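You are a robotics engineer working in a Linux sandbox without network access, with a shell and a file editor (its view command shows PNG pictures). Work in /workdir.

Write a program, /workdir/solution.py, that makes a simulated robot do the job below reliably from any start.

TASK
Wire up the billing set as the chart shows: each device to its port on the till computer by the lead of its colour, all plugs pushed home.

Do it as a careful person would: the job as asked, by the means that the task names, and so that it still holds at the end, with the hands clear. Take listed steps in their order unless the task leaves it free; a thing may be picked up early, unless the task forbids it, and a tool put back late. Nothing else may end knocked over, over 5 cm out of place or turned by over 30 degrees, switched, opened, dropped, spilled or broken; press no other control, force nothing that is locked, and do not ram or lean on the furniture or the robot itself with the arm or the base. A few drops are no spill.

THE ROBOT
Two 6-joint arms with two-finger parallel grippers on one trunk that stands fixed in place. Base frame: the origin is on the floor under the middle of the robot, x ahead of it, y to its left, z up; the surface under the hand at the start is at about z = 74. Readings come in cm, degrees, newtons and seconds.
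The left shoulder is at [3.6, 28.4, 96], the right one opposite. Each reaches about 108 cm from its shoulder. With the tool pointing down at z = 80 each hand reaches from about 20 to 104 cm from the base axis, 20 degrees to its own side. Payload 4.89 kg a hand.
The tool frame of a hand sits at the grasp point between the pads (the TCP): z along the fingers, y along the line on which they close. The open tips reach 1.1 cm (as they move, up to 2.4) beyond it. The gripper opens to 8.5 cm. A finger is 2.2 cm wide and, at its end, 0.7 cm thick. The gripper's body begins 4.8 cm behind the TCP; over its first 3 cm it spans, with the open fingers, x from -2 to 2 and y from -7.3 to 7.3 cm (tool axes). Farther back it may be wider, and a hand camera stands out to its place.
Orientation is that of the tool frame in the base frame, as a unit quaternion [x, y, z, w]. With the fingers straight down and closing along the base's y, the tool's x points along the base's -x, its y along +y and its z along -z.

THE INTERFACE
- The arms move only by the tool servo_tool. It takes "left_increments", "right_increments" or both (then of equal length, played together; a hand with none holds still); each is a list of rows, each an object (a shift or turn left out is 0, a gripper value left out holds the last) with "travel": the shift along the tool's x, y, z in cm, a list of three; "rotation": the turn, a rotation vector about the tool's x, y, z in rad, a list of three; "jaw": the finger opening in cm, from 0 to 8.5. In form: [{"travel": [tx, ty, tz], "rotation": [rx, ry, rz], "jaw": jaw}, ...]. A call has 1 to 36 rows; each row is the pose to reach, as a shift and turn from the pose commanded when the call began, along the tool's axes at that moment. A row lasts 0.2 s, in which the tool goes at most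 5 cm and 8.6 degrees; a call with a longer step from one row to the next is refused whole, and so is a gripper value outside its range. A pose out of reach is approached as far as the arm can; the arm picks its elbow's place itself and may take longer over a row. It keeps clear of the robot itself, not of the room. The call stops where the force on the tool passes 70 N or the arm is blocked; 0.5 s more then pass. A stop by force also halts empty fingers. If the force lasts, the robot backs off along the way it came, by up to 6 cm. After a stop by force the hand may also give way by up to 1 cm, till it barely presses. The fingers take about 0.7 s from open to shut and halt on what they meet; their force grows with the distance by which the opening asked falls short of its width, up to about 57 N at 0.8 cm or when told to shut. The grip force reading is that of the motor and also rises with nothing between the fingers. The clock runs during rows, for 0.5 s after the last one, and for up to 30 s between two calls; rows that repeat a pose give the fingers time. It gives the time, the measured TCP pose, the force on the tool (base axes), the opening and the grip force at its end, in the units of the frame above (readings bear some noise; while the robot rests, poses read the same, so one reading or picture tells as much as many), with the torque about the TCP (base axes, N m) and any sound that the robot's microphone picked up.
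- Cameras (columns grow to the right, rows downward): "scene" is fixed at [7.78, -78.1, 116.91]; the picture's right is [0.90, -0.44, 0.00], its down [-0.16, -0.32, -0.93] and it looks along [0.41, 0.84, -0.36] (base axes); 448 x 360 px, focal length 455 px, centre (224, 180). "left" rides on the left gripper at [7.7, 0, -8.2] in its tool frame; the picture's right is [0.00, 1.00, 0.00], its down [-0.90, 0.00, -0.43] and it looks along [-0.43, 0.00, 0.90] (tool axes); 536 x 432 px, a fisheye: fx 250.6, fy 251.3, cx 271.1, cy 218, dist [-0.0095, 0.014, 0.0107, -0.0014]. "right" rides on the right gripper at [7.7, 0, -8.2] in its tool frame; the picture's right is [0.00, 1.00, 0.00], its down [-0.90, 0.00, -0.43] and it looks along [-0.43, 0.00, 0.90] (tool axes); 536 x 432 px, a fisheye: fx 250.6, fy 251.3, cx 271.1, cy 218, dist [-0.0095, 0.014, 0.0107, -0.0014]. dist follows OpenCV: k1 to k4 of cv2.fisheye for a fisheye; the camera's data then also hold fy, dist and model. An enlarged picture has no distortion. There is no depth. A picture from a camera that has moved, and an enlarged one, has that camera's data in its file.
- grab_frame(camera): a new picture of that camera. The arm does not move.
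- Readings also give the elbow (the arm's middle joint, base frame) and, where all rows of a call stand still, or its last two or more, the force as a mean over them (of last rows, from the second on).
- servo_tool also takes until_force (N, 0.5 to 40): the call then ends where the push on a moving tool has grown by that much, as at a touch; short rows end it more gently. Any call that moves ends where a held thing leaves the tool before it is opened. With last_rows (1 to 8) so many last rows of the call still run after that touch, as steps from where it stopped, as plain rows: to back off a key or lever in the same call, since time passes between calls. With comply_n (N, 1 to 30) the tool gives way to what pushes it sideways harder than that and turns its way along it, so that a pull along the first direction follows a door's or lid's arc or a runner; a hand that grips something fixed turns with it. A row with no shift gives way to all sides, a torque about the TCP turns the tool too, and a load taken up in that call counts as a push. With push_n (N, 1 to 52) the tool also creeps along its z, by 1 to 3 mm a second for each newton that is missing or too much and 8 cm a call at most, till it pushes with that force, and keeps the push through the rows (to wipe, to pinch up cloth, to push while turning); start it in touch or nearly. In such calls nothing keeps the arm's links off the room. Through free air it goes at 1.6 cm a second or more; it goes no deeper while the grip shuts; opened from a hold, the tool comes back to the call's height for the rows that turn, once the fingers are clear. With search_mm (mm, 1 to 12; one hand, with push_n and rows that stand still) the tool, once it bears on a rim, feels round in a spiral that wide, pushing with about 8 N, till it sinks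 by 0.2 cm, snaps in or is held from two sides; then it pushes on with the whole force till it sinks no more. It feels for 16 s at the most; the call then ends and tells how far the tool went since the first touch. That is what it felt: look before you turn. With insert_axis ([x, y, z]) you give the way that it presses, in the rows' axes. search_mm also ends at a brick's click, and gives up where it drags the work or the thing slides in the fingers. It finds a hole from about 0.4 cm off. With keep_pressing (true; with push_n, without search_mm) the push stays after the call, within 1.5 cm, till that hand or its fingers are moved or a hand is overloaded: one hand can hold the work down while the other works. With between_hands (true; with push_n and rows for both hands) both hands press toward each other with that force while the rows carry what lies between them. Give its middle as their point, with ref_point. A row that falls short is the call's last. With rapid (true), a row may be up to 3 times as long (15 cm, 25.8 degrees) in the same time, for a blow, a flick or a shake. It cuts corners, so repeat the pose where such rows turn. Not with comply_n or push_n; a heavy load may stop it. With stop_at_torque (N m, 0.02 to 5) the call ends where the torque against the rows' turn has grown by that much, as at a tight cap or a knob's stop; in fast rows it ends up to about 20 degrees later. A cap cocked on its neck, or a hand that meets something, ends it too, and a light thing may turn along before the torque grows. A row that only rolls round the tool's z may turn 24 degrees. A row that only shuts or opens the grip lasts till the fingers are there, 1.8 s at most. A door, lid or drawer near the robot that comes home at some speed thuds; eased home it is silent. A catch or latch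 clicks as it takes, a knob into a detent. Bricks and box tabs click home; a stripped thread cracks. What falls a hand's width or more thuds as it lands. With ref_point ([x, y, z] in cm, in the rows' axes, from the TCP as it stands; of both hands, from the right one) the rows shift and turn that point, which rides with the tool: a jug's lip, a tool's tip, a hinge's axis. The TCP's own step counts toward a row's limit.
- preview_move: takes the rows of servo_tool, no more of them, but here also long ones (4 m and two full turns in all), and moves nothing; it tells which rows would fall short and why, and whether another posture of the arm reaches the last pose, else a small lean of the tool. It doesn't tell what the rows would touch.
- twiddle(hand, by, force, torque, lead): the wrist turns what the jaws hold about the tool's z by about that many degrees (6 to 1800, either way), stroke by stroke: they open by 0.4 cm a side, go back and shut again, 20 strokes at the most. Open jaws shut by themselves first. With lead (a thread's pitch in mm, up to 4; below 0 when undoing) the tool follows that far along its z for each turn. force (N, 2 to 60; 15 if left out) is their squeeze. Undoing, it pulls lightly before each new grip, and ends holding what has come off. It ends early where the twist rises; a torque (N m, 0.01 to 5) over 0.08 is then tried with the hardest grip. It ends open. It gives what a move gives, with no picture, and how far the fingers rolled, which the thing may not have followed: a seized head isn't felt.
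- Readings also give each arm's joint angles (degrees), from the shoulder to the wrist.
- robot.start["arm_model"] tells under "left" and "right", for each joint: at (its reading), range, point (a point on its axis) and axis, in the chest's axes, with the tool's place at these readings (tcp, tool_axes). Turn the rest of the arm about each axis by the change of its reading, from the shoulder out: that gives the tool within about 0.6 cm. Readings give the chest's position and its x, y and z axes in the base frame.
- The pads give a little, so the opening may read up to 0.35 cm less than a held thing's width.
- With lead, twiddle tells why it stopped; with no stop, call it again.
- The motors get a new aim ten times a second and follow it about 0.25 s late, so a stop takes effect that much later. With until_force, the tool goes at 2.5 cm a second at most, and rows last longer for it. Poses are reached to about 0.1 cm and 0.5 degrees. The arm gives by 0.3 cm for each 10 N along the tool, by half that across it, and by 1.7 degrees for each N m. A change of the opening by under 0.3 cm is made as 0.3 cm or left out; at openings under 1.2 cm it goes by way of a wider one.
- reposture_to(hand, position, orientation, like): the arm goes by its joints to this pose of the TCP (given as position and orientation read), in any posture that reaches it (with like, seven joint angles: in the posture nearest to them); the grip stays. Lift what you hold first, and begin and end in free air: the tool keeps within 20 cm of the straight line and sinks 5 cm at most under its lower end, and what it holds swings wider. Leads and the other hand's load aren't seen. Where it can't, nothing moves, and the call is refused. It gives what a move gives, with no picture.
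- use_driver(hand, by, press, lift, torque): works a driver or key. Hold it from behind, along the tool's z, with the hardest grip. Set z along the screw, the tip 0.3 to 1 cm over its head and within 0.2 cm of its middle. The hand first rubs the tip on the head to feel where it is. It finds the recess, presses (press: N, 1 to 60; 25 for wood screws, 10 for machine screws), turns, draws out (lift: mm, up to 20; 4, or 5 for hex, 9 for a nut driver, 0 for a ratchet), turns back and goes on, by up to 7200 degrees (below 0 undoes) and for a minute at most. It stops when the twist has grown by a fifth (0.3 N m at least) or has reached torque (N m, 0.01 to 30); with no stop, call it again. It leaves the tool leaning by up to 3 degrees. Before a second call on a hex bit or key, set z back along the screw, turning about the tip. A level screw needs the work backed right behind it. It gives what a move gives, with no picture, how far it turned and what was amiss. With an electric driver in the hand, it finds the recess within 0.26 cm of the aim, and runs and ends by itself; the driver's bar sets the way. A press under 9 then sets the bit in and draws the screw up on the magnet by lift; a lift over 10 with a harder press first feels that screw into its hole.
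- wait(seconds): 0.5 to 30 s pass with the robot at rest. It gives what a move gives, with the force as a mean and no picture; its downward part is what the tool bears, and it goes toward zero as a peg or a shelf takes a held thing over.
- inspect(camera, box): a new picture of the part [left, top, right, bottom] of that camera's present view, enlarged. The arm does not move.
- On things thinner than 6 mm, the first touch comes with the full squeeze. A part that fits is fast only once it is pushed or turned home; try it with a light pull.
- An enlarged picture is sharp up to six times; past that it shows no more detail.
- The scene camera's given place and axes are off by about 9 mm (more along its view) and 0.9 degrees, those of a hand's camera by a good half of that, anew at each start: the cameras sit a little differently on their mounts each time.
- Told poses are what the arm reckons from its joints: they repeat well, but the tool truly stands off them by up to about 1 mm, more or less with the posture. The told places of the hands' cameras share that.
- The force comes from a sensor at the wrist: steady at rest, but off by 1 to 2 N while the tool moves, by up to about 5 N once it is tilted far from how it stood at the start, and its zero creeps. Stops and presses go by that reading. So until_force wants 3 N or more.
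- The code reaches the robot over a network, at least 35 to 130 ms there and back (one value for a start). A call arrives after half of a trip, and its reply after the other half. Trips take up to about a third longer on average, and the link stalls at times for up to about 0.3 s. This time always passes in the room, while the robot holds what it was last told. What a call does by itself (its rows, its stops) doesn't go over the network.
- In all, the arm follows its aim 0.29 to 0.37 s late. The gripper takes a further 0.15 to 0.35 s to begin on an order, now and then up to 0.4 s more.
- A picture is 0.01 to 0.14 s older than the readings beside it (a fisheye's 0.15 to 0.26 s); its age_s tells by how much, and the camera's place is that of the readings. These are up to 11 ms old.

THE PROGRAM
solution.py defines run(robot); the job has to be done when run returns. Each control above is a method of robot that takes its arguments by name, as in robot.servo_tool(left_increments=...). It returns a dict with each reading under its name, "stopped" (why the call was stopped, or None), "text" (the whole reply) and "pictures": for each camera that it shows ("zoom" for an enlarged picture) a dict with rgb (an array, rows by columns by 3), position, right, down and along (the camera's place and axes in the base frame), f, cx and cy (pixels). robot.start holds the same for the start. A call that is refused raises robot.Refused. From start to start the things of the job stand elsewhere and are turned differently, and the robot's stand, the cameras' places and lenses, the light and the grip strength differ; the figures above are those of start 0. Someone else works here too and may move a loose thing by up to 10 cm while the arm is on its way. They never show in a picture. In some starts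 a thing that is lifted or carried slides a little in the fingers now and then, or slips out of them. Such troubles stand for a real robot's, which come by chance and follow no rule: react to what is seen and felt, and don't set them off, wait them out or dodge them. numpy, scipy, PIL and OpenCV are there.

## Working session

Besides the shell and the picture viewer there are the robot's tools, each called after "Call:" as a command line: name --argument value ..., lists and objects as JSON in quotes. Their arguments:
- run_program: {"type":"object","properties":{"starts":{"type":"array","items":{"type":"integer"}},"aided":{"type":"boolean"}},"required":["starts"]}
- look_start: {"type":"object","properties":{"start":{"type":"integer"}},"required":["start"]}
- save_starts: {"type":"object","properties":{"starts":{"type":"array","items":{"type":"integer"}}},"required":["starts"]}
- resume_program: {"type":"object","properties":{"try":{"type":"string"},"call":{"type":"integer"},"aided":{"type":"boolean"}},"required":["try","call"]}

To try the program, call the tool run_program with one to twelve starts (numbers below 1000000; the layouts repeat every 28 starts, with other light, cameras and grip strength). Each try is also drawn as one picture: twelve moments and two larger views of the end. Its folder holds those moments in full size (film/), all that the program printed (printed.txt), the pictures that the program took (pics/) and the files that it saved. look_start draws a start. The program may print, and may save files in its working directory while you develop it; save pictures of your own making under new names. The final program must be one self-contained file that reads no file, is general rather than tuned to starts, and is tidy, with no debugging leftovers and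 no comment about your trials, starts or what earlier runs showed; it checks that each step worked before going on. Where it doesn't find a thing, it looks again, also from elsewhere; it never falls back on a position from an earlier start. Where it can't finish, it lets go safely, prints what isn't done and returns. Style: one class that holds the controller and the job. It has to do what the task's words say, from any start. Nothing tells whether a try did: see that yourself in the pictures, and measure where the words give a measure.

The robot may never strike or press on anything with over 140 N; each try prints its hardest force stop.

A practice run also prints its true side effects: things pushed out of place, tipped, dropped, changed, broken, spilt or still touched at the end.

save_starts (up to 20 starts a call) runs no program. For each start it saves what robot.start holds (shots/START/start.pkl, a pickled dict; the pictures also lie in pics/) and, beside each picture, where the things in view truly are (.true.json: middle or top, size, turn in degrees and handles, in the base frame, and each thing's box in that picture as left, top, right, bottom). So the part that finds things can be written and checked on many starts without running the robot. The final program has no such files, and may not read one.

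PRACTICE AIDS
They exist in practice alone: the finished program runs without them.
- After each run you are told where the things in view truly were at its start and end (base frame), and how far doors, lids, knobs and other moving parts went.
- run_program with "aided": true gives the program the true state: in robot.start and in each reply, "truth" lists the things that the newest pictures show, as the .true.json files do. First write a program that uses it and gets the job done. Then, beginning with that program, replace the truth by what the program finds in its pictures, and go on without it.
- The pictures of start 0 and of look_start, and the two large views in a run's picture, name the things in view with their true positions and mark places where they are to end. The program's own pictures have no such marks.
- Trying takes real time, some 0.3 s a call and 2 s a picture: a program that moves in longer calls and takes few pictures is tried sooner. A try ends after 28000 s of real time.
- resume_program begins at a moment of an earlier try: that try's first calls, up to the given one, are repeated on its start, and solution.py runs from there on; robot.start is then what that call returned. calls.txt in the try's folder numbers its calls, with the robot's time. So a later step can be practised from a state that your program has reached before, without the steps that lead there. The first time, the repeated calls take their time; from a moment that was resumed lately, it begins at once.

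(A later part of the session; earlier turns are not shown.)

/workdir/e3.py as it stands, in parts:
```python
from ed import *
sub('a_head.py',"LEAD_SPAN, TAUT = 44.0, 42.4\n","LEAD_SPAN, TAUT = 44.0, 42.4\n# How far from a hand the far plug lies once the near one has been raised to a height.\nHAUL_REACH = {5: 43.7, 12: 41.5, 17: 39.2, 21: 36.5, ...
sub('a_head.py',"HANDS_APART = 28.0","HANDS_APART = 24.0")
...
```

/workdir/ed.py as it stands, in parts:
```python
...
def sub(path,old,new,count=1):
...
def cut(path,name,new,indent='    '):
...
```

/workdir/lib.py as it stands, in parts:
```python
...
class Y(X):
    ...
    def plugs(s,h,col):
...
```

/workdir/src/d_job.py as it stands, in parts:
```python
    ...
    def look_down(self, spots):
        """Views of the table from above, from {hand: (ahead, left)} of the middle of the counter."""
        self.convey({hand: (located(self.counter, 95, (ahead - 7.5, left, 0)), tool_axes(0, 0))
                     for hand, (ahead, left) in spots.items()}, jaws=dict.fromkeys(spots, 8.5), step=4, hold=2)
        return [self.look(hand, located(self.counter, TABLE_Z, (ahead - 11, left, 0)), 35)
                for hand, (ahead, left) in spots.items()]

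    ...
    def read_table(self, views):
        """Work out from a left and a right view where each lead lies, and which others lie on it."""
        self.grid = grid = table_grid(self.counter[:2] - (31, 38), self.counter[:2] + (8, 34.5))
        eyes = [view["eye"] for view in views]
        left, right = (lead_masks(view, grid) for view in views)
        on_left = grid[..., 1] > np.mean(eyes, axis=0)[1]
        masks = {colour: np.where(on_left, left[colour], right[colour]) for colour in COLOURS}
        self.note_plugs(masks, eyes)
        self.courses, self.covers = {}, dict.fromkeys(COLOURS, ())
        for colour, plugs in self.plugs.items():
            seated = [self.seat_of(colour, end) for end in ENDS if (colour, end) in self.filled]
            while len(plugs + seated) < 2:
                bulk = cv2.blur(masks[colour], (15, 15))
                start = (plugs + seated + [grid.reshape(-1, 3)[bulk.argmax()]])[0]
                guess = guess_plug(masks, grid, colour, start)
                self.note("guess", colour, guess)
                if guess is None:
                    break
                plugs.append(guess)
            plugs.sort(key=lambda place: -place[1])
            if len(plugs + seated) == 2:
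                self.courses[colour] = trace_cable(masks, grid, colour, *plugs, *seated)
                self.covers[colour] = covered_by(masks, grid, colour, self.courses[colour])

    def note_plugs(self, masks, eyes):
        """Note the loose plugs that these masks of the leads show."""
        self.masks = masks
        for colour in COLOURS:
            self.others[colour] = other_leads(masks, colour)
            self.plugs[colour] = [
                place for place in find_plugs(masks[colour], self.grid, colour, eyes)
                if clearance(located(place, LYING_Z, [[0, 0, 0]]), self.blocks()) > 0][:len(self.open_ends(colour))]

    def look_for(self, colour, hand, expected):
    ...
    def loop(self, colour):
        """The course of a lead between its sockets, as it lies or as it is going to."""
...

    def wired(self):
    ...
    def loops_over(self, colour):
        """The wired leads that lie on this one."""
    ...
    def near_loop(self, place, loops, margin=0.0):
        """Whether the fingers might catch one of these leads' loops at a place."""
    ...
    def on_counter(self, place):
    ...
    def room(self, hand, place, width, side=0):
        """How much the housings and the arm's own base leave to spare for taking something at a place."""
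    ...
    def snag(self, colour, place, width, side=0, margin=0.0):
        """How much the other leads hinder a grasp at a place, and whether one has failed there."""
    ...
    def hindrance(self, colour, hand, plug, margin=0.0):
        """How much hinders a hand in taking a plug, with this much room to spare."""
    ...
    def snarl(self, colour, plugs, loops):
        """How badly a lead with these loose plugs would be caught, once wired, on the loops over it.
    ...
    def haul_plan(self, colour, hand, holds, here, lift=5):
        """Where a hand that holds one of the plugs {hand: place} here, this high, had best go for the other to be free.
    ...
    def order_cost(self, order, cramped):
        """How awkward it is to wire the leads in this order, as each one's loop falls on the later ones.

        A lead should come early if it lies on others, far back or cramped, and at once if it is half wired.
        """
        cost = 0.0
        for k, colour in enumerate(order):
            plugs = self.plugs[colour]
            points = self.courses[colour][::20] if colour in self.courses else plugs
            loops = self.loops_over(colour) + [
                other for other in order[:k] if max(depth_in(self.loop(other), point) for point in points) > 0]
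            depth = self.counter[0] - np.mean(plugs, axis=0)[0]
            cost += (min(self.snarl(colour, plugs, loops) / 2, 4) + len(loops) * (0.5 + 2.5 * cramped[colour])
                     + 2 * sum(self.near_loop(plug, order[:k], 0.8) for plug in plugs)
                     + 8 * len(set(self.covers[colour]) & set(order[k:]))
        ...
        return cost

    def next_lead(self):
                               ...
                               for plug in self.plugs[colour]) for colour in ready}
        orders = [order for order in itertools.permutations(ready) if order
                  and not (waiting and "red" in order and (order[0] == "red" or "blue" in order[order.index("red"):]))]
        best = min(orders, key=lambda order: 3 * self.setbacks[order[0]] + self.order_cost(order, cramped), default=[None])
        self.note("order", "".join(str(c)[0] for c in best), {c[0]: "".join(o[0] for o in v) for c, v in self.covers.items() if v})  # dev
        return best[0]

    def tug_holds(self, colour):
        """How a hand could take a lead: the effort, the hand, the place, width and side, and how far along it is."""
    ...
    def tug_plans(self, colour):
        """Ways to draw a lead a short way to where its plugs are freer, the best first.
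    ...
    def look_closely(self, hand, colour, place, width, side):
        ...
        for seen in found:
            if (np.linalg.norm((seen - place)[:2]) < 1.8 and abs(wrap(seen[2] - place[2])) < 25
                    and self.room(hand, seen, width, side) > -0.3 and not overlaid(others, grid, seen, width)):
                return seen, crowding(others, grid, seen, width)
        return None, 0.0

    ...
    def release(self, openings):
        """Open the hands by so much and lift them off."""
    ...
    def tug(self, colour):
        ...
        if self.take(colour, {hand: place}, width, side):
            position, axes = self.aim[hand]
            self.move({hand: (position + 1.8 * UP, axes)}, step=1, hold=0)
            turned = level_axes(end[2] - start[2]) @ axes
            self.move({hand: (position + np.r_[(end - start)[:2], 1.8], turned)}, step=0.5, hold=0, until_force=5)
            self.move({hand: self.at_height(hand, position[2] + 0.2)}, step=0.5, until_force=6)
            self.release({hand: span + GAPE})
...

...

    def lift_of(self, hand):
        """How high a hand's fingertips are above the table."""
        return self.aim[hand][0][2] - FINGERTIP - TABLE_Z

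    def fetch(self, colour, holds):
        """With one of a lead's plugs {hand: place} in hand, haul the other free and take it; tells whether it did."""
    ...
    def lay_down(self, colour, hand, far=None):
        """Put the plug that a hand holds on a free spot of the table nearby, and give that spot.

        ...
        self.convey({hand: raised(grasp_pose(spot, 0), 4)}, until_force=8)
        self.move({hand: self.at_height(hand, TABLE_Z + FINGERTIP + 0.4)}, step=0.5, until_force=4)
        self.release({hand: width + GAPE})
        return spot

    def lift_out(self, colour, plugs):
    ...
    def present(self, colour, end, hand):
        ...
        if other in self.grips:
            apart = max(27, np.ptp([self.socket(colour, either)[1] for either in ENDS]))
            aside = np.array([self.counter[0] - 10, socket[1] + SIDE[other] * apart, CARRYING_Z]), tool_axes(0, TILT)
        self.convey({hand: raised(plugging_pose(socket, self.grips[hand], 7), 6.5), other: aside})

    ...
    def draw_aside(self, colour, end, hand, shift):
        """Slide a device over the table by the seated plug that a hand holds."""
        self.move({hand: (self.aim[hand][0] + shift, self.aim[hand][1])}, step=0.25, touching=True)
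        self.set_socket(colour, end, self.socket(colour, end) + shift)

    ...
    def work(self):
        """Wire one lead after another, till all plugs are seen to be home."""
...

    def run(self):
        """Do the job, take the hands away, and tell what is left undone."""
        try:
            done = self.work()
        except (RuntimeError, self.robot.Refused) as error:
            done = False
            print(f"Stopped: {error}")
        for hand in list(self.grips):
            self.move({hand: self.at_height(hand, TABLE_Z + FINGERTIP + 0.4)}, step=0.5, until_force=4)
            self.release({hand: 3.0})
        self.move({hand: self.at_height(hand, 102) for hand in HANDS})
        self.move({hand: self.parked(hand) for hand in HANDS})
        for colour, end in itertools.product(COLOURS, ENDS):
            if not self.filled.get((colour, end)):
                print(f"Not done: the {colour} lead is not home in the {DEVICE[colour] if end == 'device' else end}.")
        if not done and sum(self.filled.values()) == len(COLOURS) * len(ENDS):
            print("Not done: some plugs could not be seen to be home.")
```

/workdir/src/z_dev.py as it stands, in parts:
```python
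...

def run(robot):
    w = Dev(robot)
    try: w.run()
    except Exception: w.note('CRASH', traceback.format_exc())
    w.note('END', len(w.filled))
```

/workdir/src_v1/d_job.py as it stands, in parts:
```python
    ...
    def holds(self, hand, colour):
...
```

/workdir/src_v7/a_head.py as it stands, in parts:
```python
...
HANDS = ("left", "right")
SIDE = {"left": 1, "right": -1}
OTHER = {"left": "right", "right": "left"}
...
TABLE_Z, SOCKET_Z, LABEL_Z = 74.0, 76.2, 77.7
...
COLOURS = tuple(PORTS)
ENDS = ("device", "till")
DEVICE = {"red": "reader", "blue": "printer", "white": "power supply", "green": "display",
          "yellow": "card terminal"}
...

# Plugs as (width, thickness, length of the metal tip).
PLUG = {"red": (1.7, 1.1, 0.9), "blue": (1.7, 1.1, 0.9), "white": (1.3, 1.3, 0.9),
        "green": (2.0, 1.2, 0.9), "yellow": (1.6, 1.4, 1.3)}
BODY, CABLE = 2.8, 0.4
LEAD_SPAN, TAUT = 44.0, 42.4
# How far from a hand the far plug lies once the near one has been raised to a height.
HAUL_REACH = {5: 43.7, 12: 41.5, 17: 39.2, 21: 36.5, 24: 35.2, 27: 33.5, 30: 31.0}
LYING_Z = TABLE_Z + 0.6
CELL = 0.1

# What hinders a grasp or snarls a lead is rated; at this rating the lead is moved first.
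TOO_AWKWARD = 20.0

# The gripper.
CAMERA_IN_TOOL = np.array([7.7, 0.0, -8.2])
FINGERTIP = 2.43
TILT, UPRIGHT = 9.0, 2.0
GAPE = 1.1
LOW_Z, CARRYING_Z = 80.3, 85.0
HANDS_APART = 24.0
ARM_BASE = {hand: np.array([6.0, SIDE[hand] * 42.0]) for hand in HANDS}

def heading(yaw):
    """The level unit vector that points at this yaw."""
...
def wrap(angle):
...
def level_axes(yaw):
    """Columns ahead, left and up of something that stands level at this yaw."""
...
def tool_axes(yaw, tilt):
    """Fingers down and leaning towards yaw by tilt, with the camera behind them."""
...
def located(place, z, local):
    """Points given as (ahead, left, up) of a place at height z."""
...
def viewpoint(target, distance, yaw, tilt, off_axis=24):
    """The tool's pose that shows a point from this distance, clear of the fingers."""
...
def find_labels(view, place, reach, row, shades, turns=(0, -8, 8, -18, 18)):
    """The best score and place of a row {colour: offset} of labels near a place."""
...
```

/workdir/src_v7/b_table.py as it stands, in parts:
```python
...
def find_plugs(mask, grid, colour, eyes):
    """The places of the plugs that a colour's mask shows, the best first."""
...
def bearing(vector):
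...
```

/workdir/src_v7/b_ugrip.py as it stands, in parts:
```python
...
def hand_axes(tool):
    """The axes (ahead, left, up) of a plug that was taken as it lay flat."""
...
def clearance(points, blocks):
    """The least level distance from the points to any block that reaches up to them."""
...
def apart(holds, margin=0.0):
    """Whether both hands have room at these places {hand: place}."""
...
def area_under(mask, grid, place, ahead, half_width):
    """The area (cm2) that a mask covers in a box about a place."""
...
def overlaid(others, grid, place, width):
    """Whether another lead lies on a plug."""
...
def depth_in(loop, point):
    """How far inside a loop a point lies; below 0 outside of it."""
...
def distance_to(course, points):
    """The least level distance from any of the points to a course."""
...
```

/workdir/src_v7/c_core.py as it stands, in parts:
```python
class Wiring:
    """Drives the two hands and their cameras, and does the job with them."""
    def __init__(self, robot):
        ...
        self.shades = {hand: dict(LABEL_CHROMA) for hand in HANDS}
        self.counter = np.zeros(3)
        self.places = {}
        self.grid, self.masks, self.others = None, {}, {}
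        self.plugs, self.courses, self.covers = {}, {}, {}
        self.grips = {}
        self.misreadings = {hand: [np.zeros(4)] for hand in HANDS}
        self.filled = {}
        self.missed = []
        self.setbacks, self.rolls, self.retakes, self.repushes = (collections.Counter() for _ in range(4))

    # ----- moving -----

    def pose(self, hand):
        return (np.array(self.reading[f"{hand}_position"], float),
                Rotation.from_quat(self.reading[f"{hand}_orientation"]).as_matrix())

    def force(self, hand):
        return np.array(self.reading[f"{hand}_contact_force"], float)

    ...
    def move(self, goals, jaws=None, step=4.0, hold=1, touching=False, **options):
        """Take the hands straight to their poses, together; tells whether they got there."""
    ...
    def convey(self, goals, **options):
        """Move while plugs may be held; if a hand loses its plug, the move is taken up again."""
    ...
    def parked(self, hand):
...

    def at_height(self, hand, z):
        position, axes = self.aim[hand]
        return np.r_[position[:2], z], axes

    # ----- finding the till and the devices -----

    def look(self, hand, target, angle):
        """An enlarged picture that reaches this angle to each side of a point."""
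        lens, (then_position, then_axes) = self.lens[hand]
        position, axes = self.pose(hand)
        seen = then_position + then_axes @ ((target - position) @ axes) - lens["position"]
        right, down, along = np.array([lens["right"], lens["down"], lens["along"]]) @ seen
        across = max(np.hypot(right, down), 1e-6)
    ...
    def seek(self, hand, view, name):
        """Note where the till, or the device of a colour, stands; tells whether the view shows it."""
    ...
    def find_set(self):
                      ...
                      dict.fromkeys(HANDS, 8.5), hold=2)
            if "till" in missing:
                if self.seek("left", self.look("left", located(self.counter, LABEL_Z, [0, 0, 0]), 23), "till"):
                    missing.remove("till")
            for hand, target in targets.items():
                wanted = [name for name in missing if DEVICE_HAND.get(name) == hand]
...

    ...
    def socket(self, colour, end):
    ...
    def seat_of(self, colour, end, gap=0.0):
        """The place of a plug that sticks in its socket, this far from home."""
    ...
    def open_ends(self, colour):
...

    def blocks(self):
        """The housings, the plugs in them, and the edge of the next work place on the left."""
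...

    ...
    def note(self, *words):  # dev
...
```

```bash
cd /workdir && cat > fin.py <<'E'
import glob,re
out=[]
for f in sorted(glob.glob('src/[a-y]_*.py')):
    for l in open(f):
        if l.rstrip().endswith('# dev') or re.match(r'\s*self\.note\(',l): continue
        out.append(l)
s=''.join(out).rstrip('\n')+'\n\n\ndef run(robot):\n    Wiring(robot).run()\n'
s=re.sub(r'\n{3,}(    )',r'\n\n\1',s)
s=re.sub(r'\n{4,}','\n\n\n',s)
open('final.py','w').write(s)
compile(s,'final.py','exec')
L=s.split('\n'); print(len(L),'lines;',{w:sum(len(l)>w for l in L) for w in (100,110,120)})
E
python3 fin.py; grep -n "note(\|trace\b\|# dev" final.py; python3 -m pyflakes final.py 2>&1 | head -3; python3 -m black --version 2>&1 | head -1; awk 'length>110 {print FILENAME":"FNR": "$0}' src/[a-y]_*.py | grep -v "# dev\|self.note("
```

```text
1660 lines; {100: 126, 110: 46, 120: 6}
python3.13: No module named pyflakes
python3.13: No module named black
src/b_ugrip.py:48:     x, y, yaw, setback, depth, width, height = np.array([(*place, *block) for place, block in blocks]).reshape(-1, 7).T
src/c_core.py:182:                 if self.seek("left", self.look("left", located(self.counter, LABEL_Z, [0, 0, 0]), 23), "till"):
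src/d_job.py:7:                      for hand, (ahead, left) in spots.items()}, jaws=dict.fromkeys(spots, 8.5), step=4, hold=2)
src/d_job.py:46:                 if clearance(located(place, LYING_Z, [[0, 0, 0]]), self.blocks()) > 0][:len(self.open_ends(colour))]
src/d_job.py:93:         if np.linalg.norm(wrist) > 85 or abs(wrap(place[2]) - bearing(wrist)) > 160 or abs(wrap(place[2])) > 175:
src/d_job.py:107:         return TOO_AWKWARD * (barred + buried + missed + self.near_loop(place, self.wired(), margin)) + min(crowd, 1.5)
src/d_job.py:112:         return (self.snag(colour, plug, PLUG[colour][0], 0, margin) + (lack > 0) * (TOO_AWKWARD + min(lack, 4))
src/d_job.py:124:         if len(plugs) == 2 and not any(depth_in(self.loop(other), plug) > 0 for other in loops for plug in plugs):
src/d_job.py:127:         ends = [plug[1] for plug in plugs] + [self.socket(colour, end)[1] for end in ENDS if (colour, end) in self.filled]
src/d_job.py:129:         detour = 2 * (np.ptp(sockets + [y for y in strands if min(ends) - 2 < y < max(ends) + 2]) - np.ptp(sockets))
src/d_job.py:133:         """Where a hand that holds one of the plugs {hand: place} here, this high, had best go for the other to be free.
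src/d_job.py:135:         Gives the cost, the hand's place and height (None if it is to stay), and where the other plug lies then.
src/d_job.py:143:             best = (self.hindrance(colour, other, plug) + self.snarl(colour, [holds[hand], plug], loops), None, None, plug)
src/d_job.py:153:             if cost < best[0] and not shoved and apart({hand: spot, other: far}, 3) and self.room(hand, spot, 2) > 0.5:
src/d_job.py:159:         """How awkward it is to get a lead's loose plugs in hand, which hand takes which, and which hands begin."""
src/d_job.py:190:                 other for other in order[:k] if max(depth_in(self.loop(other), point) for point in points) > 0]
src/d_job.py:205:                   and not (waiting and "red" in order and (order[0] == "red" or "blue" in order[order.index("red"):]))]
src/d_job.py:206:         best = min(orders, key=lambda order: 3 * self.setbacks[order[0]] + self.order_cost(order, cramped), default=[None])
src/d_job.py:211:         """How a hand could take a lead: the effort, the hand, the place, width and side, and how far along it is."""
src/d_job.py:253:         crossed = sum(distance_to(self.courses[other], path) < 0.8 for other in self.courses if other != colour)
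src/d_job.py:263:         for effort, hand, place, width, side, length in sorted(self.tug_holds(colour), key=lambda hold: hold[0]):
src/d_job.py:309:             on_edge = [hand for hand in failed if not cable and not side and abs(self.width(hand) - PLUG[colour][1]) < 0.12]
src/d_job.py:323:         for roll in np.multiply((58, 44, -58, -44), (-1) ** self.rolls[colour]) if self.rolls[colour] < 4 else ():
src/d_job.py:332:                 self.move({hand: (self.aim[hand][0] - 3 * self.aim[hand][1][:, 2], self.aim[hand][1])}, step=1, hold=0)
src/d_job.py:348:                     and self.room(hand, seen, width, side) > -0.3 and not overlaid(others, grid, seen, width)):
src/d_job.py:364:         """Tell whether the tip of the plug in a hand has slid by more than this, and note how it sits then."""
src/d_job.py:368:         slid = abs(rise + (BODY / 2 + PLUG[colour][2]) * np.radians(pitch)) > tolerance or abs(pitch) > 40 * tolerance
src/d_job.py:381:         self.convey({hand: (self.at_height(hand, 90)[0] - hand_axes(self.aim[hand][1])[:, 0], self.aim[hand][1])
src/d_job.py:386:         for cost, hand, place, width, side, target in self.tug_plans(colour) if colour in self.courses else []:
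src/d_job.py:398:             self.move({hand: (position + np.r_[(end - start)[:2], 1.8], turned)}, step=0.5, hold=0, until_force=5)
src/d_job.py:421:         """With one of a lead's plugs {hand: place} in hand, haul the other free and take it; tells whether it did."""
src/d_job.py:430:             cost, spot, height, far = self.haul_plan(colour, hand, holds, self.aim[hand][0], self.lift_of(hand))
src/d_job.py:463:                 holds[hand] = self.lay_down(colour, hand, self.aim[OTHER[hand]][0] if len(holds) == 2 else None)
src/d_job.py:483:             if slack >= 0 and self.on_counter(spot) and x > self.counter[0] - 22 and self.room(hand, spot, width) > 2:
src/d_job.py:484:                 costs[tuple(spot)] = (np.linalg.norm((spot - here)[:2]) + 2 * slack + 4 * self.snag(colour, spot, width, 0, 1)
src/d_job.py:494:         """Lift the lead that was taken at these places, and draw it out from under the loops of those wired."""
src/d_job.py:525:             aside = np.array([self.counter[0] - 10, socket[1] + SIDE[other] * apart, CARRYING_Z]), tool_axes(0, TILT)
src/d_job.py:549:         """Bring a plug right before its socket, looking for that anew if it has moved; tells whether it is there."""
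src/d_job.py:574:         If it bears on the rim, the hole is felt for. If it jams, it is let go to right itself and pushed again.
src/d_job.py:587:             self.move({hand: self.aim[hand]}, touching=True, push_n=48, search_mm=5, insert_axis=(ahead @ axes).tolist())
src/d_job.py:591:             self.move({hand: (self.aim[hand][0] - 0.6 * ahead, self.aim[hand][1])}, step=0.25, hold=2, touching=True)
src/d_job.py:658:         self.move({hand: (position + (-3, 0, 12), axes), OTHER[hand]: self.parked(OTHER[hand])}, {hand: width + GAPE})
src/d_job.py:690:             self.move({hand: viewpoint(target, 21, socket[2] + yaw, 16), OTHER[hand]: self.parked(OTHER[hand])},
src/d_job.py:693:             contrast, place = find_labels(view, socket, (1.5, 1.5), {colour: 0}, self.shades[hand], turns=(0,))
src/d_job.py:729:             doubtful = [key for key, sure in self.filled.items() if (complete or not sure) and self.repushes[key] < 3]
src/d_job.py:759:                 print(f"Not done: the {colour} lead is not home in the {DEVICE[colour] if end == 'device' else end}.")
```

```bash
cd /workdir && cp -r src src_v8 && sed -i -E 's/PLUG\[(\w+)\]\[0\]/PLUG[\1].width/g; s/PLUG\[(\w+)\]\[1\]/PLUG[\1].thickness/g; s/PLUG\[(\w+)\]\[2\]/PLUG[\1].tip/g' src/[a-y]_*.py && cat > /tmp/p2.py <<'E'
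exec(open('ed.py').read())
sub('a_head.py','''# Plugs as (width, thickness, length of the metal tip).
PLUG = {"red": (1.7, 1.1, 0.9), "blue": (1.7, 1.1, 0.9), "white": (1.3, 1.3, 0.9),
        "green": (2.0, 1.2, 0.9), "yellow": (1.6, 1.4, 1.3)}
BODY, CABLE = 2.8, 0.4
LEAD_SPAN, TAUT = 44.0, 42.4
''','''# The leads. A plug's body is BODY long and has a metal tip; the cable is CABLE thick.
Plug = collections.namedtuple("Plug", "width thickness tip")
PLUG = {"red": Plug(1.7, 1.1, 0.9), "blue": Plug(1.7, 1.1, 0.9), "white": Plug(1.3, 1.3, 0.9),
        "green": Plug(2.0, 1.2, 0.9), "yellow": Plug(1.6, 1.4, 1.3)}
BODY, CABLE = 2.8, 0.4
# From plug to plug: when the lead lies straight, and at the most when both are held.
LEAD_SPAN, TAUT = 44.0, 42.4
''')
sub('a_head.py','''# The gripper.
CAMERA_IN_TOOL = np.array([7.7, 0.0, -8.2])
FINGERTIP = 2.43
TILT, UPRIGHT = 9.0, 2.0
GAPE = 1.1
LOW_Z, CARRYING_Z = 80.3, 85.0
HANDS_APART = 24.0
''','''# The robot.
CAMERA_IN_TOOL = np.array([7.7, 0.0, -8.2])
FINGERTIP = 2.43  # beyond the TCP, with the fingers nearly shut
TILT, UPRIGHT = 9.0, 2.0  # the tool's lean on a plug that is to go in, and on what is only drawn along
GAPE = 1.1  # how much wider than a thing the fingers open for it
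LOW_Z, CARRYING_Z = 80.3, 85.0
HANDS_APART = 24.0
''')
sub('a_head.py','''LYING_Z = TABLE_Z + 0.6
CELL = 0.1
''','''LYING_Z = TABLE_Z + 0.6
# The pitch of the maps of the table.
CELL = 0.1
''')
sub('b_ugrip.py','''    x, y, yaw, setback, depth, width, height = np.array([(*place, *block) for place, block in blocks]).reshape(-1, 7).T
''','''    table = np.array([(*place, *block) for place, block in blocks]).reshape(-1, 7)
    x, y, yaw, setback, depth, width, height = table.T
''')
sub('c_core.py','''            if "till" in missing:
                if self.seek("left", self.look("left", located(self.counter, LABEL_Z, [0, 0, 0]), 23), "till"):
                    missing.remove("till")
''','''            middle = located(self.counter, LABEL_Z, [0, 0, 0])
            if "till" in missing and self.seek("left", self.look("left", middle, 23), "till"):
                missing.remove("till")
''')
sub('c_core.py','''    def at_height(self, hand, z):
        position, axes = self.aim[hand]
        return np.r_[position[:2], z], axes
''','''    def at_height(self, hand, z):
        position, axes = self.aim[hand]
        return np.r_[position[:2], z], axes

    def shifted(self, hand, shift):
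        position, axes = self.aim[hand]
        return position + shift, axes

    def lift_of(self, hand):
        """How high a hand's fingertips are above the table."""
        return self.aim[hand][0][2] - FINGERTIP - TABLE_Z
''')
sub('d_job.py','''    def lift_of(self, hand):
        """How high a hand's fingertips are above the table."""
        return self.aim[hand][0][2] - FINGERTIP - TABLE_Z

''','')
sub('c_core.py','''    def blocks(self):''','''    def seats(self, colour):
        """The places of those plugs of a lead that are in their sockets."""
        return [self.seat_of(colour, end) for end in ENDS if (colour, end) in self.filled]

    def blocks(self):''')
sub('c_core.py','''        self.counter = np.zeros(3)
        self.places = {}
        self.grid, self.masks, self.others = None, {}, {}
        self.plugs, self.courses, self.covers = {}, {}, {}
        self.grips = {}
        self.misreadings = {hand: [np.zeros(4)] for hand in HANDS}
        self.filled = {}
        self.missed = []
        self.setbacks, self.rolls, self.retakes, self.repushes = (collections.Counter() for _ in range(4))
''','''        self.misreadings = {hand: [np.zeros(4)] for hand in HANDS}
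        # Where the till's face stood at first, and where it and each colour's device socket stand now.
        self.counter, self.places = np.zeros(3), {}
        # The map of the table, with where each colour shows on it and where any other one does.
        self.grid, self.masks, self.others = None, {}, {}
        # For each lead its loose plugs, its course, and the leads that lie on it.
        self.plugs, self.courses, self.covers = {}, {}, {}
        # How the plug sits in each hand that holds one, and the places at which a grasp has failed.
        self.grips, self.missed = {}, []
        # For each (colour, end) with a plug in it, whether that is known to be home.
        self.filled = {}
        self.setbacks, self.rolls, self.retakes, self.repushes = (collections.Counter() for _ in range(4))
''')
D='d_job.py'
sub(D,'''        self.convey({hand: (located(self.counter, 95, (ahead - 7.5, left, 0)), tool_axes(0, 0))
                     for hand, (ahead, left) in spots.items()}, jaws=dict.fromkeys(spots, 8.5), step=4, hold=2)
''','''        goals = {hand: (located(self.counter, 95, (ahead - 7.5, left, 0)), tool_axes(0, 0))
                 for hand, (ahead, left) in spots.items()}
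        self.convey(goals, jaws=dict.fromkeys(spots, 8.5), step=4, hold=2)
''')
sub(D,"seated = [self.seat_of(colour, end) for end in ENDS if (colour, end) in self.filled]","seated = self.seats(colour)")
sub(D,'''            self.plugs[colour] = [
                place for place in find_plugs(masks[colour], self.grid, colour, eyes)
                if clearance(located(place, LYING_Z, [[0, 0, 0]]), self.blocks()) > 0][:len(self.open_ends(colour))]
''','''            loose = [place for place in find_plugs(masks[colour], self.grid, colour, eyes)
                     if clearance(located(place, LYING_Z, [[0, 0, 0]]), self.blocks()) > 0]
            self.plugs[colour] = loose[:len(self.open_ends(colour))]
''')
sub(D,'''        if np.linalg.norm(wrist) > 85 or abs(wrap(place[2]) - bearing(wrist)) > 160 or abs(wrap(place[2])) > 175:
''','''        yaw = wrap(place[2])
        if np.linalg.norm(wrist) > 85 or abs(yaw - bearing(wrist)) > 160 or abs(yaw) > 175:
''')
sub(D,'''        return TOO_AWKWARD * (barred + buried + missed + self.near_loop(place, self.wired(), margin)) + min(crowd, 1.5)
''','''        looped = self.near_loop(place, self.wired(), margin)
        return TOO_AWKWARD * sum((barred, buried, missed, looped)) + min(crowd, 1.5)
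''')
sub(D,'''        lack = margin - self.room(hand, plug, PLUG[colour].width)
        return (self.snag(colour, plug, PLUG[colour].width, 0, margin) + (lack > 0) * (TOO_AWKWARD + min(lack, 4))
''','''        width = PLUG[colour].width
        lack = margin - self.room(hand, plug, width)
        return (self.snag(colour, plug, width, 0, margin) + (lack > 0) * (TOO_AWKWARD + min(lack, 4))
''')
sub(D,'''        if len(plugs) == 2 and not any(depth_in(self.loop(other), plug) > 0 for other in loops for plug in plugs):
            return 0.0
        sockets = [self.socket(colour, end)[1] for end in ENDS]
        ends = [plug[1] for plug in plugs] + [self.socket(colour, end)[1] for end in ENDS if (colour, end) in self.filled]
        strands = [self.socket(other, end)[1] for other in loops for end in ENDS]
        detour = 2 * (np.ptp(sockets + [y for y in strands if min(ends) - 2 < y < max(ends) + 2]) - np.ptp(sockets))
''','''        within = any(depth_in(self.loop(other), plug) > 0 for other in loops for plug in plugs)
        if len(plugs) == 2 and not within:
            return 0.0
        sockets = [self.socket(colour, end)[1] for end in ENDS]
        ends = [plug[1] for plug in plugs + self.seats(colour)]
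        strands = [self.socket(other, end)[1] for other in loops for end in ENDS]
        crossed = [y for y in strands if min(ends) - 2 < y < max(ends) + 2]
        detour = 2 * (np.ptp(sockets + crossed) - np.ptp(sockets))
''')
sub(D,'''        """Where a hand that holds one of the plugs {hand: place} here, this high, had best go for the other to be free.

        Gives the cost, the hand's place and height (None if it is to stay), and where the other plug lies then.
''','''        """Where a hand had best haul one of the plugs {hand: place} for the other one to be free.

        The hand is here, and this high. Gives the cost, the hand's new place and height (None if it
        is to stay), and where the other plug lies then.
''')
sub(D,'''            best = (self.hindrance(colour, other, plug) + self.snarl(colour, [holds[hand], plug], loops), None, None, plug)
''','''            cost = self.hindrance(colour, other, plug) + self.snarl(colour, [holds[hand], plug], loops)
            best = (cost, None, None, plug)
''')
sub(D,'''            if cost < best[0] and not shoved and apart({hand: spot, other: far}, 3) and self.room(hand, spot, 2) > 0.5:
''','''            if (cost < best[0] and not shoved and apart({hand: spot, other: far}, 3)
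                    and self.room(hand, spot, 2) > 0.5):
''')
sub(D,'''"""How awkward it is to get a lead's loose plugs in hand, which hand takes which, and which hands begin."""''','''"""How awkward it is to take a lead's loose plugs, which hand takes which, and which hands begin."""''')
sub(D,'''            loops = self.loops_over(colour) + [
                other for other in order[:k] if max(depth_in(self.loop(other), point) for point in points) > 0]
''','''            loops = self.loops_over(colour) + [
                other for other in order[:k] if any(depth_in(self.loop(other), spot) > 0 for spot in points)]
''')
sub(D,'''        orders = [order for order in itertools.permutations(ready) if order
                  and not (waiting and "red" in order and (order[0] == "red" or "blue" in order[order.index("red"):]))]
        best = min(orders, key=lambda order: 3 * self.setbacks[order[0]] + self.order_cost(order, cramped), default=[None])
''','''        orders = [order for order in itertools.permutations(ready) if order]
        if waiting and "red" in ready:
            orders = [order for order in orders
                      if order[0] != "red" and "blue" not in order[order.index("red"):]]
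        best = min(orders, key=lambda order: 3 * self.setbacks[order[0]] + self.order_cost(order, cramped),
                   default=[None])
''')
sub(D,'''"""How a hand could take a lead: the effort, the hand, the place, width and side, and how far along it is."""''','''"""Ways to take a lead: the effort, the hand, the place, width and side, and how far along it is."""''')
sub(D,'''        crossed = sum(distance_to(self.courses[other], path) < 0.8 for other in self.courses if other != colour)
''','''        crossed = sum(distance_to(cable, path) < 0.8 for other, cable in self.courses.items() if other != colour)
''')
sub(D,'''        for effort, hand, place, width, side, length in sorted(self.tug_holds(colour), key=lambda hold: hold[0]):
''','''        holds = sorted(self.tug_holds(colour), key=lambda hold: hold[0]) if colour in self.courses else []
        for effort, hand, place, width, side, length in holds:
''')
sub(D,"for cost, hand, place, width, side, target in self.tug_plans(colour) if colour in self.courses else []:","for cost, hand, place, width, side, target in self.tug_plans(colour):")
sub(D,'''            on_edge = [hand for hand in failed if not cable and not side and abs(self.width(hand) - PLUG[colour].thickness) < 0.12]
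''','''            on_edge = [hand for hand in failed
                       if not cable and not side and abs(self.width(hand) - PLUG[colour].thickness) < 0.12]
''')
sub(D,'''        for roll in np.multiply((58, 44, -58, -44), (-1) ** self.rolls[colour]) if self.rolls[colour] < 4 else ():
''','''        way = (-1) ** self.rolls[colour]
        for roll in (58 * way, 44 * way, -58 * way, -44 * way) if self.rolls[colour] < 4 else ():
''')
sub(D,"self.move({hand: (self.aim[hand][0] - 3 * self.aim[hand][1][:, 2], self.aim[hand][1])}, step=1, hold=0)","self.move({hand: self.shifted(hand, -3 * self.aim[hand][1][:, 2])}, step=1, hold=0)")
sub(D,'''            if (np.linalg.norm((seen - place)[:2]) < 1.8 and abs(wrap(seen[2] - place[2])) < 25
                    and self.room(hand, seen, width, side) > -0.3 and not overlaid(others, grid, seen, width)):
''','''            same = np.linalg.norm((seen - place)[:2]) < 1.8 and abs(wrap(seen[2] - place[2])) < 25
            if same and self.room(hand, seen, width, side) > -0.3 and not overlaid(others, grid, seen, width):
''')
sub(D,'''"""Tell whether the tip of the plug in a hand has slid by more than this, and note how it sits then."""''','''"""Tell whether the tip of a held plug has slid by more than this, and note how it sits then."""''')
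sub(D,'''        slid = abs(rise + (BODY / 2 + PLUG[colour].tip) * np.radians(pitch)) > tolerance or abs(pitch) > 40 * tolerance
''','''        tip_rise = rise + (BODY / 2 + PLUG[colour].tip) * np.radians(pitch)
        slid = abs(tip_rise) > tolerance or abs(pitch) > 40 * tolerance
''')
sub(D,'''        self.convey({hand: (self.at_height(hand, 90)[0] - hand_axes(self.aim[hand][1])[:, 0], self.aim[hand][1])
                     for hand in openings})
''','''        poses = {hand: self.at_height(hand, 90) for hand in openings}
        self.convey({hand: (position - hand_axes(axes)[:, 0], axes) for hand, (position, axes) in poses.items()})
''')
sub(D,'''            turned = level_axes(end[2] - start[2]) @ axes
            self.move({hand: (position + np.r_[(end - start)[:2], 1.8], turned)}, step=0.5, hold=0, until_force=5)
''','''            drawn = position + np.r_[(end - start)[:2], 1.8], level_axes(end[2] - start[2]) @ axes
            self.move({hand: drawn}, step=0.5, hold=0, until_force=5)
''')
sub(D,'''"""With one of a lead's plugs {hand: place} in hand, haul the other free and take it; tells whether it did."""''','''"""With one of the plugs {hand: place} in hand, haul the other free; tells whether that was taken."""''')
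sub(D,'''            cost, spot, height, far = self.haul_plan(colour, hand, holds, self.aim[hand][0], self.lift_of(hand))
''','''            here, lift = self.aim[hand][0], self.lift_of(hand)
            cost, spot, height, far = self.haul_plan(colour, hand, holds, here, lift)
''')
sub(D,'''                holds[hand] = self.lay_down(colour, hand, self.aim[OTHER[hand]][0] if len(holds) == 2 else None)
''','''                far = self.aim[OTHER[hand]][0] if len(holds) == 2 else None
                holds[hand] = self.lay_down(colour, hand, far)
''')
sub(D,'''            if slack >= 0 and self.on_counter(spot) and x > self.counter[0] - 22 and self.room(hand, spot, width) > 2:
                costs[tuple(spot)] = (np.linalg.norm((spot - here)[:2]) + 2 * slack + 4 * self.snag(colour, spot, width, 0, 1)
                                      + 15 * area_under(self.others[colour], self.grid, spot, (-6, 3), 1.5))
''','''            inside = self.on_counter(spot) and x > self.counter[0] - 22
            if slack >= 0 and inside and self.room(hand, spot, width) > 2:
                costs[tuple(spot)] = (np.linalg.norm((spot - here)[:2]) + 2 * slack
                                      + 4 * self.snag(colour, spot, width, 0, 1)
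                                      + 15 * area_under(self.others[colour], self.grid, spot, (-6, 3), 1.5))
''')
sub(D,'''        self.move({hand: self.at_height(hand, TABLE_Z + FINGERTIP + 0.4)}, step=0.5, until_force=4)
        self.release({hand: width + GAPE})
        return spot
''','''        self.set_down(hand)
        return spot

    def set_down(self, hand):
        """Lower what a hand holds onto the table, and let go of it."""
        self.move({hand: self.at_height(hand, TABLE_Z + FINGERTIP + 0.4)}, step=0.5, until_force=4)
        self.release({hand: self.width(hand) + GAPE})
''')
sub(D,'''"""Lift the lead that was taken at these places, and draw it out from under the loops of those wired."""''','''"""Lift the lead that was taken at these places, and draw it out from under the wired ones."""''')
sub(D,'''            apart = max(27, np.ptp([self.socket(colour, either)[1] for either in ENDS]))
            aside = np.array([self.counter[0] - 10, socket[1] + SIDE[other] * apart, CARRYING_Z]), tool_axes(0, TILT)
''','''            spread = max(27, np.ptp([self.socket(colour, either)[1] for either in ENDS]))
            position = np.array([self.counter[0] - 10, socket[1] + SIDE[other] * spread, CARRYING_Z])
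            aside = position, tool_axes(0, TILT)
''')
sub(D,'''"""Bring a plug right before its socket, looking for that anew if it has moved; tells whether it is there."""''','''"""Bring a plug right before its socket, even if that has moved; tells whether it is there."""''')
sub(D,'''        position, axes = self.aim[hand]
        self.move({hand: (position - 1.5 * heading(self.socket(colour, end)[2]), axes)}, step=0.5)
''','''        self.move({hand: self.shifted(hand, -1.5 * heading(self.socket(colour, end)[2]))}, step=0.5)
''')
sub(D,'''        If it bears on the rim, the hole is felt for. If it jams, it is let go to right itself and pushed again.
        A light device slides back to the rail behind it first; after a long way it is drawn out again.
''','''        If it bears on the rim, the hole is felt for. If it jams, it is let go to right itself and is
        pushed again. A device slides back to the rail behind it first; after a long way it is drawn out.
''')
sub(D,'''            self.move({hand: self.aim[hand]}, touching=True, push_n=48, search_mm=5, insert_axis=(ahead @ axes).tolist())
''','''            self.move({hand: self.aim[hand]}, touching=True, push_n=48, search_mm=5,
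                      insert_axis=(ahead @ axes).tolist())
''')
sub(D,"self.move({hand: (self.aim[hand][0] - 0.6 * ahead, self.aim[hand][1])}, step=0.25, hold=2, touching=True)","self.move({hand: self.shifted(hand, -0.6 * ahead)}, step=0.25, hold=2, touching=True)")
sub(D,"self.move({hand: (self.aim[hand][0] + shift, self.aim[hand][1])}, step=0.25, touching=True)","self.move({hand: self.shifted(hand, shift)}, step=0.25, touching=True)")
sub(D,'''        self.move({hand: (position + (-3, 0, 12), axes), OTHER[hand]: self.parked(OTHER[hand])}, {hand: width + GAPE})
''','''        self.move({hand: (position + (-3, 0, 12), axes), OTHER[hand]: self.parked(OTHER[hand])},
                  {hand: width + GAPE})
''')
sub(D,'''            self.move({hand: viewpoint(target, 21, socket[2] + yaw, 16), OTHER[hand]: self.parked(OTHER[hand])},
                      {hand: 8.5}, hold=2)
''','''            pose = viewpoint(target, 21, socket[2] + yaw, 16)
            self.move({hand: pose, OTHER[hand]: self.parked(OTHER[hand])}, {hand: 8.5}, hold=2)
''')
sub(D,"contrast, place = find_labels(view, socket, (1.5, 1.5), {colour: 0}, self.shades[hand], turns=(0,))","contrast, place = find_labels(view, socket, (1.5, 1.5), {colour: 0}, self.shades[hand], (0,))")
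sub(D,'''            doubtful = [key for key, sure in self.filled.items() if (complete or not sure) and self.repushes[key] < 3]
''','''            doubtful = [key for key, sure in self.filled.items()
                        if (complete or not sure) and self.repushes[key] < 3]
''')
cut(D,'run','''    def run(self):
        """Do the job, take the hands away, and tell what is left undone."""
        try:
            checked = self.work()
        except Exception as error:
            checked = False
            self.note("CRASH", traceback.format_exc())
            print(f"Stopped: {error}")
        for hand in HANDS:
            if hand in self.grips:
                self.set_down(hand)
        self.move({hand: self.at_height(hand, 102) for hand in HANDS})
        self.move({hand: self.parked(hand) for hand in HANDS})
        undone = [key for key in itertools.product(COLOURS, ENDS) if not self.filled.get(key)]
        for colour, end in undone:
            where = DEVICE[colour] if end == "device" else end
            print(f"Not done: the {colour} lead is not home in the {where}.")
        if not checked and not undone:
            print("Not done: some plugs could not be seen to be home.")
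''',indent='    ')
E
python3 /tmp/p2.py && python3 fin.py && awk 'length>110 {print FILENAME":"FNR": "$0}' src/[a-y]_*.py | grep -v "# dev\|self.note("
```

```text
1703 lines; {100: 100, 110: 2, 120: 0}
src/d_job.py:265:         crossed = sum(distance_to(cable, path) < 0.8 for other, cable in self.courses.items() if other != colour)
src/d_job.py:398:         self.convey({hand: (position - hand_axes(axes)[:, 0], axes) for hand, (position, axes) in poses.items()})
```

```bash
cd /workdir && python3 - <<'E'
exec(open('ed.py').read())
D='d_job.py'
sub(D,"TOO_AWKWARD * sum((barred, buried, missed, looped))","TOO_AWKWARD * (barred or buried or missed or looped)")
sub(D,'''        crossed = sum(distance_to(cable, path) < 0.8 for other, cable in self.courses.items() if other != colour)
''','''        crossed = sum(distance_to(self.courses[other], path) < 0.8 for other in set(self.courses) - {colour})
''')
sub(D,'''        poses = {hand: self.at_height(hand, 90) for hand in openings}
        self.convey({hand: (position - hand_axes(axes)[:, 0], axes) for hand, (position, axes) in poses.items()})
''','''        poses = {hand: self.at_height(hand, 90) for hand in openings}
        self.convey({hand: (position - hand_axes(axes)[:, 0], axes)
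                     for hand, (position, axes) in poses.items()})
''')
E
python3 fin.py; ./mk.sh; cat > lint.py <<'E'
import ast,builtins,sys,re
s=open('final.py').read(); t=ast.parse(s)
top={n.name for n in t.body if isinstance(n,(ast.FunctionDef,ast.ClassDef))}
for n in t.body:
    if isinstance(n,ast.Assign): top|={x.id for a in n.targets for x in ast.walk(a) if isinstance(x,ast.Name)}
    if isinstance(n,(ast.Import,ast.ImportFrom)): top|={(a.asname or a.name) for a in n.names}
used={x.id for x in ast.walk(t) if isinstance(x,ast.Name) and isinstance(x.ctx,ast.Load)}
print('unused top',top-used)
cls=[n for n in t.body if isinstance(n,ast.ClassDef)][0]
attrs={x.attr for x in ast.walk(t) if isinstance(x,ast.Attribute) and isinstance(x.ctx,ast.Load)}
meths={m.name for m in cls.body if isinstance(m,ast.FunctionDef)}
print('unused methods',meths-attrs)
stored={x.attr for x in ast.walk(t) if isinstance(x,ast.Attribute) and isinstance(x.ctx,ast.Store)}
print('unknown attrs',{x.attr for x in ast.walk(t) if isinstance(x,ast.Attribute) and isinstance(x.value,ast.Name) and x.value.id=='self'}-meths-stored)
for f in [n for n in t.body if isinstance(n,ast.FunctionDef)]+[m for m in cls.body if isinstance(m,ast.FunctionDef)]:
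    st={x.id for x in ast.walk(f) if isinstance(x,ast.Name) and isinstance(x.ctx,ast.Store)}|{a.arg for a in ast.walk(f) if isinstance(a,ast.arg)}|{x.name for x in ast.walk(f) if isinstance(x,(ast.FunctionDef,ast.ExceptHandler)) and x is not f}
    ld={x.id for x in ast.walk(f) if isinstance(x,ast.Name) and isinstance(x.ctx,ast.Load)}
    if ld-st-top-set(dir(builtins)): print(f.name,'undefined',ld-st-top-set(dir(builtins)))
    if st-ld-{'_','self'}: print(f.name,'unused',st-ld-{'_','self'})
    if st&top: print(f.name,'shadows',st&top)
E
python3 lint.py
```

```text
1704 lines; {100: 99, 110: 0, 120: 0}
unused top set()
unused methods {'__init__'}
unknown attrs set()
rim_points shadows {'run'}
tug unused {'cost'}
```

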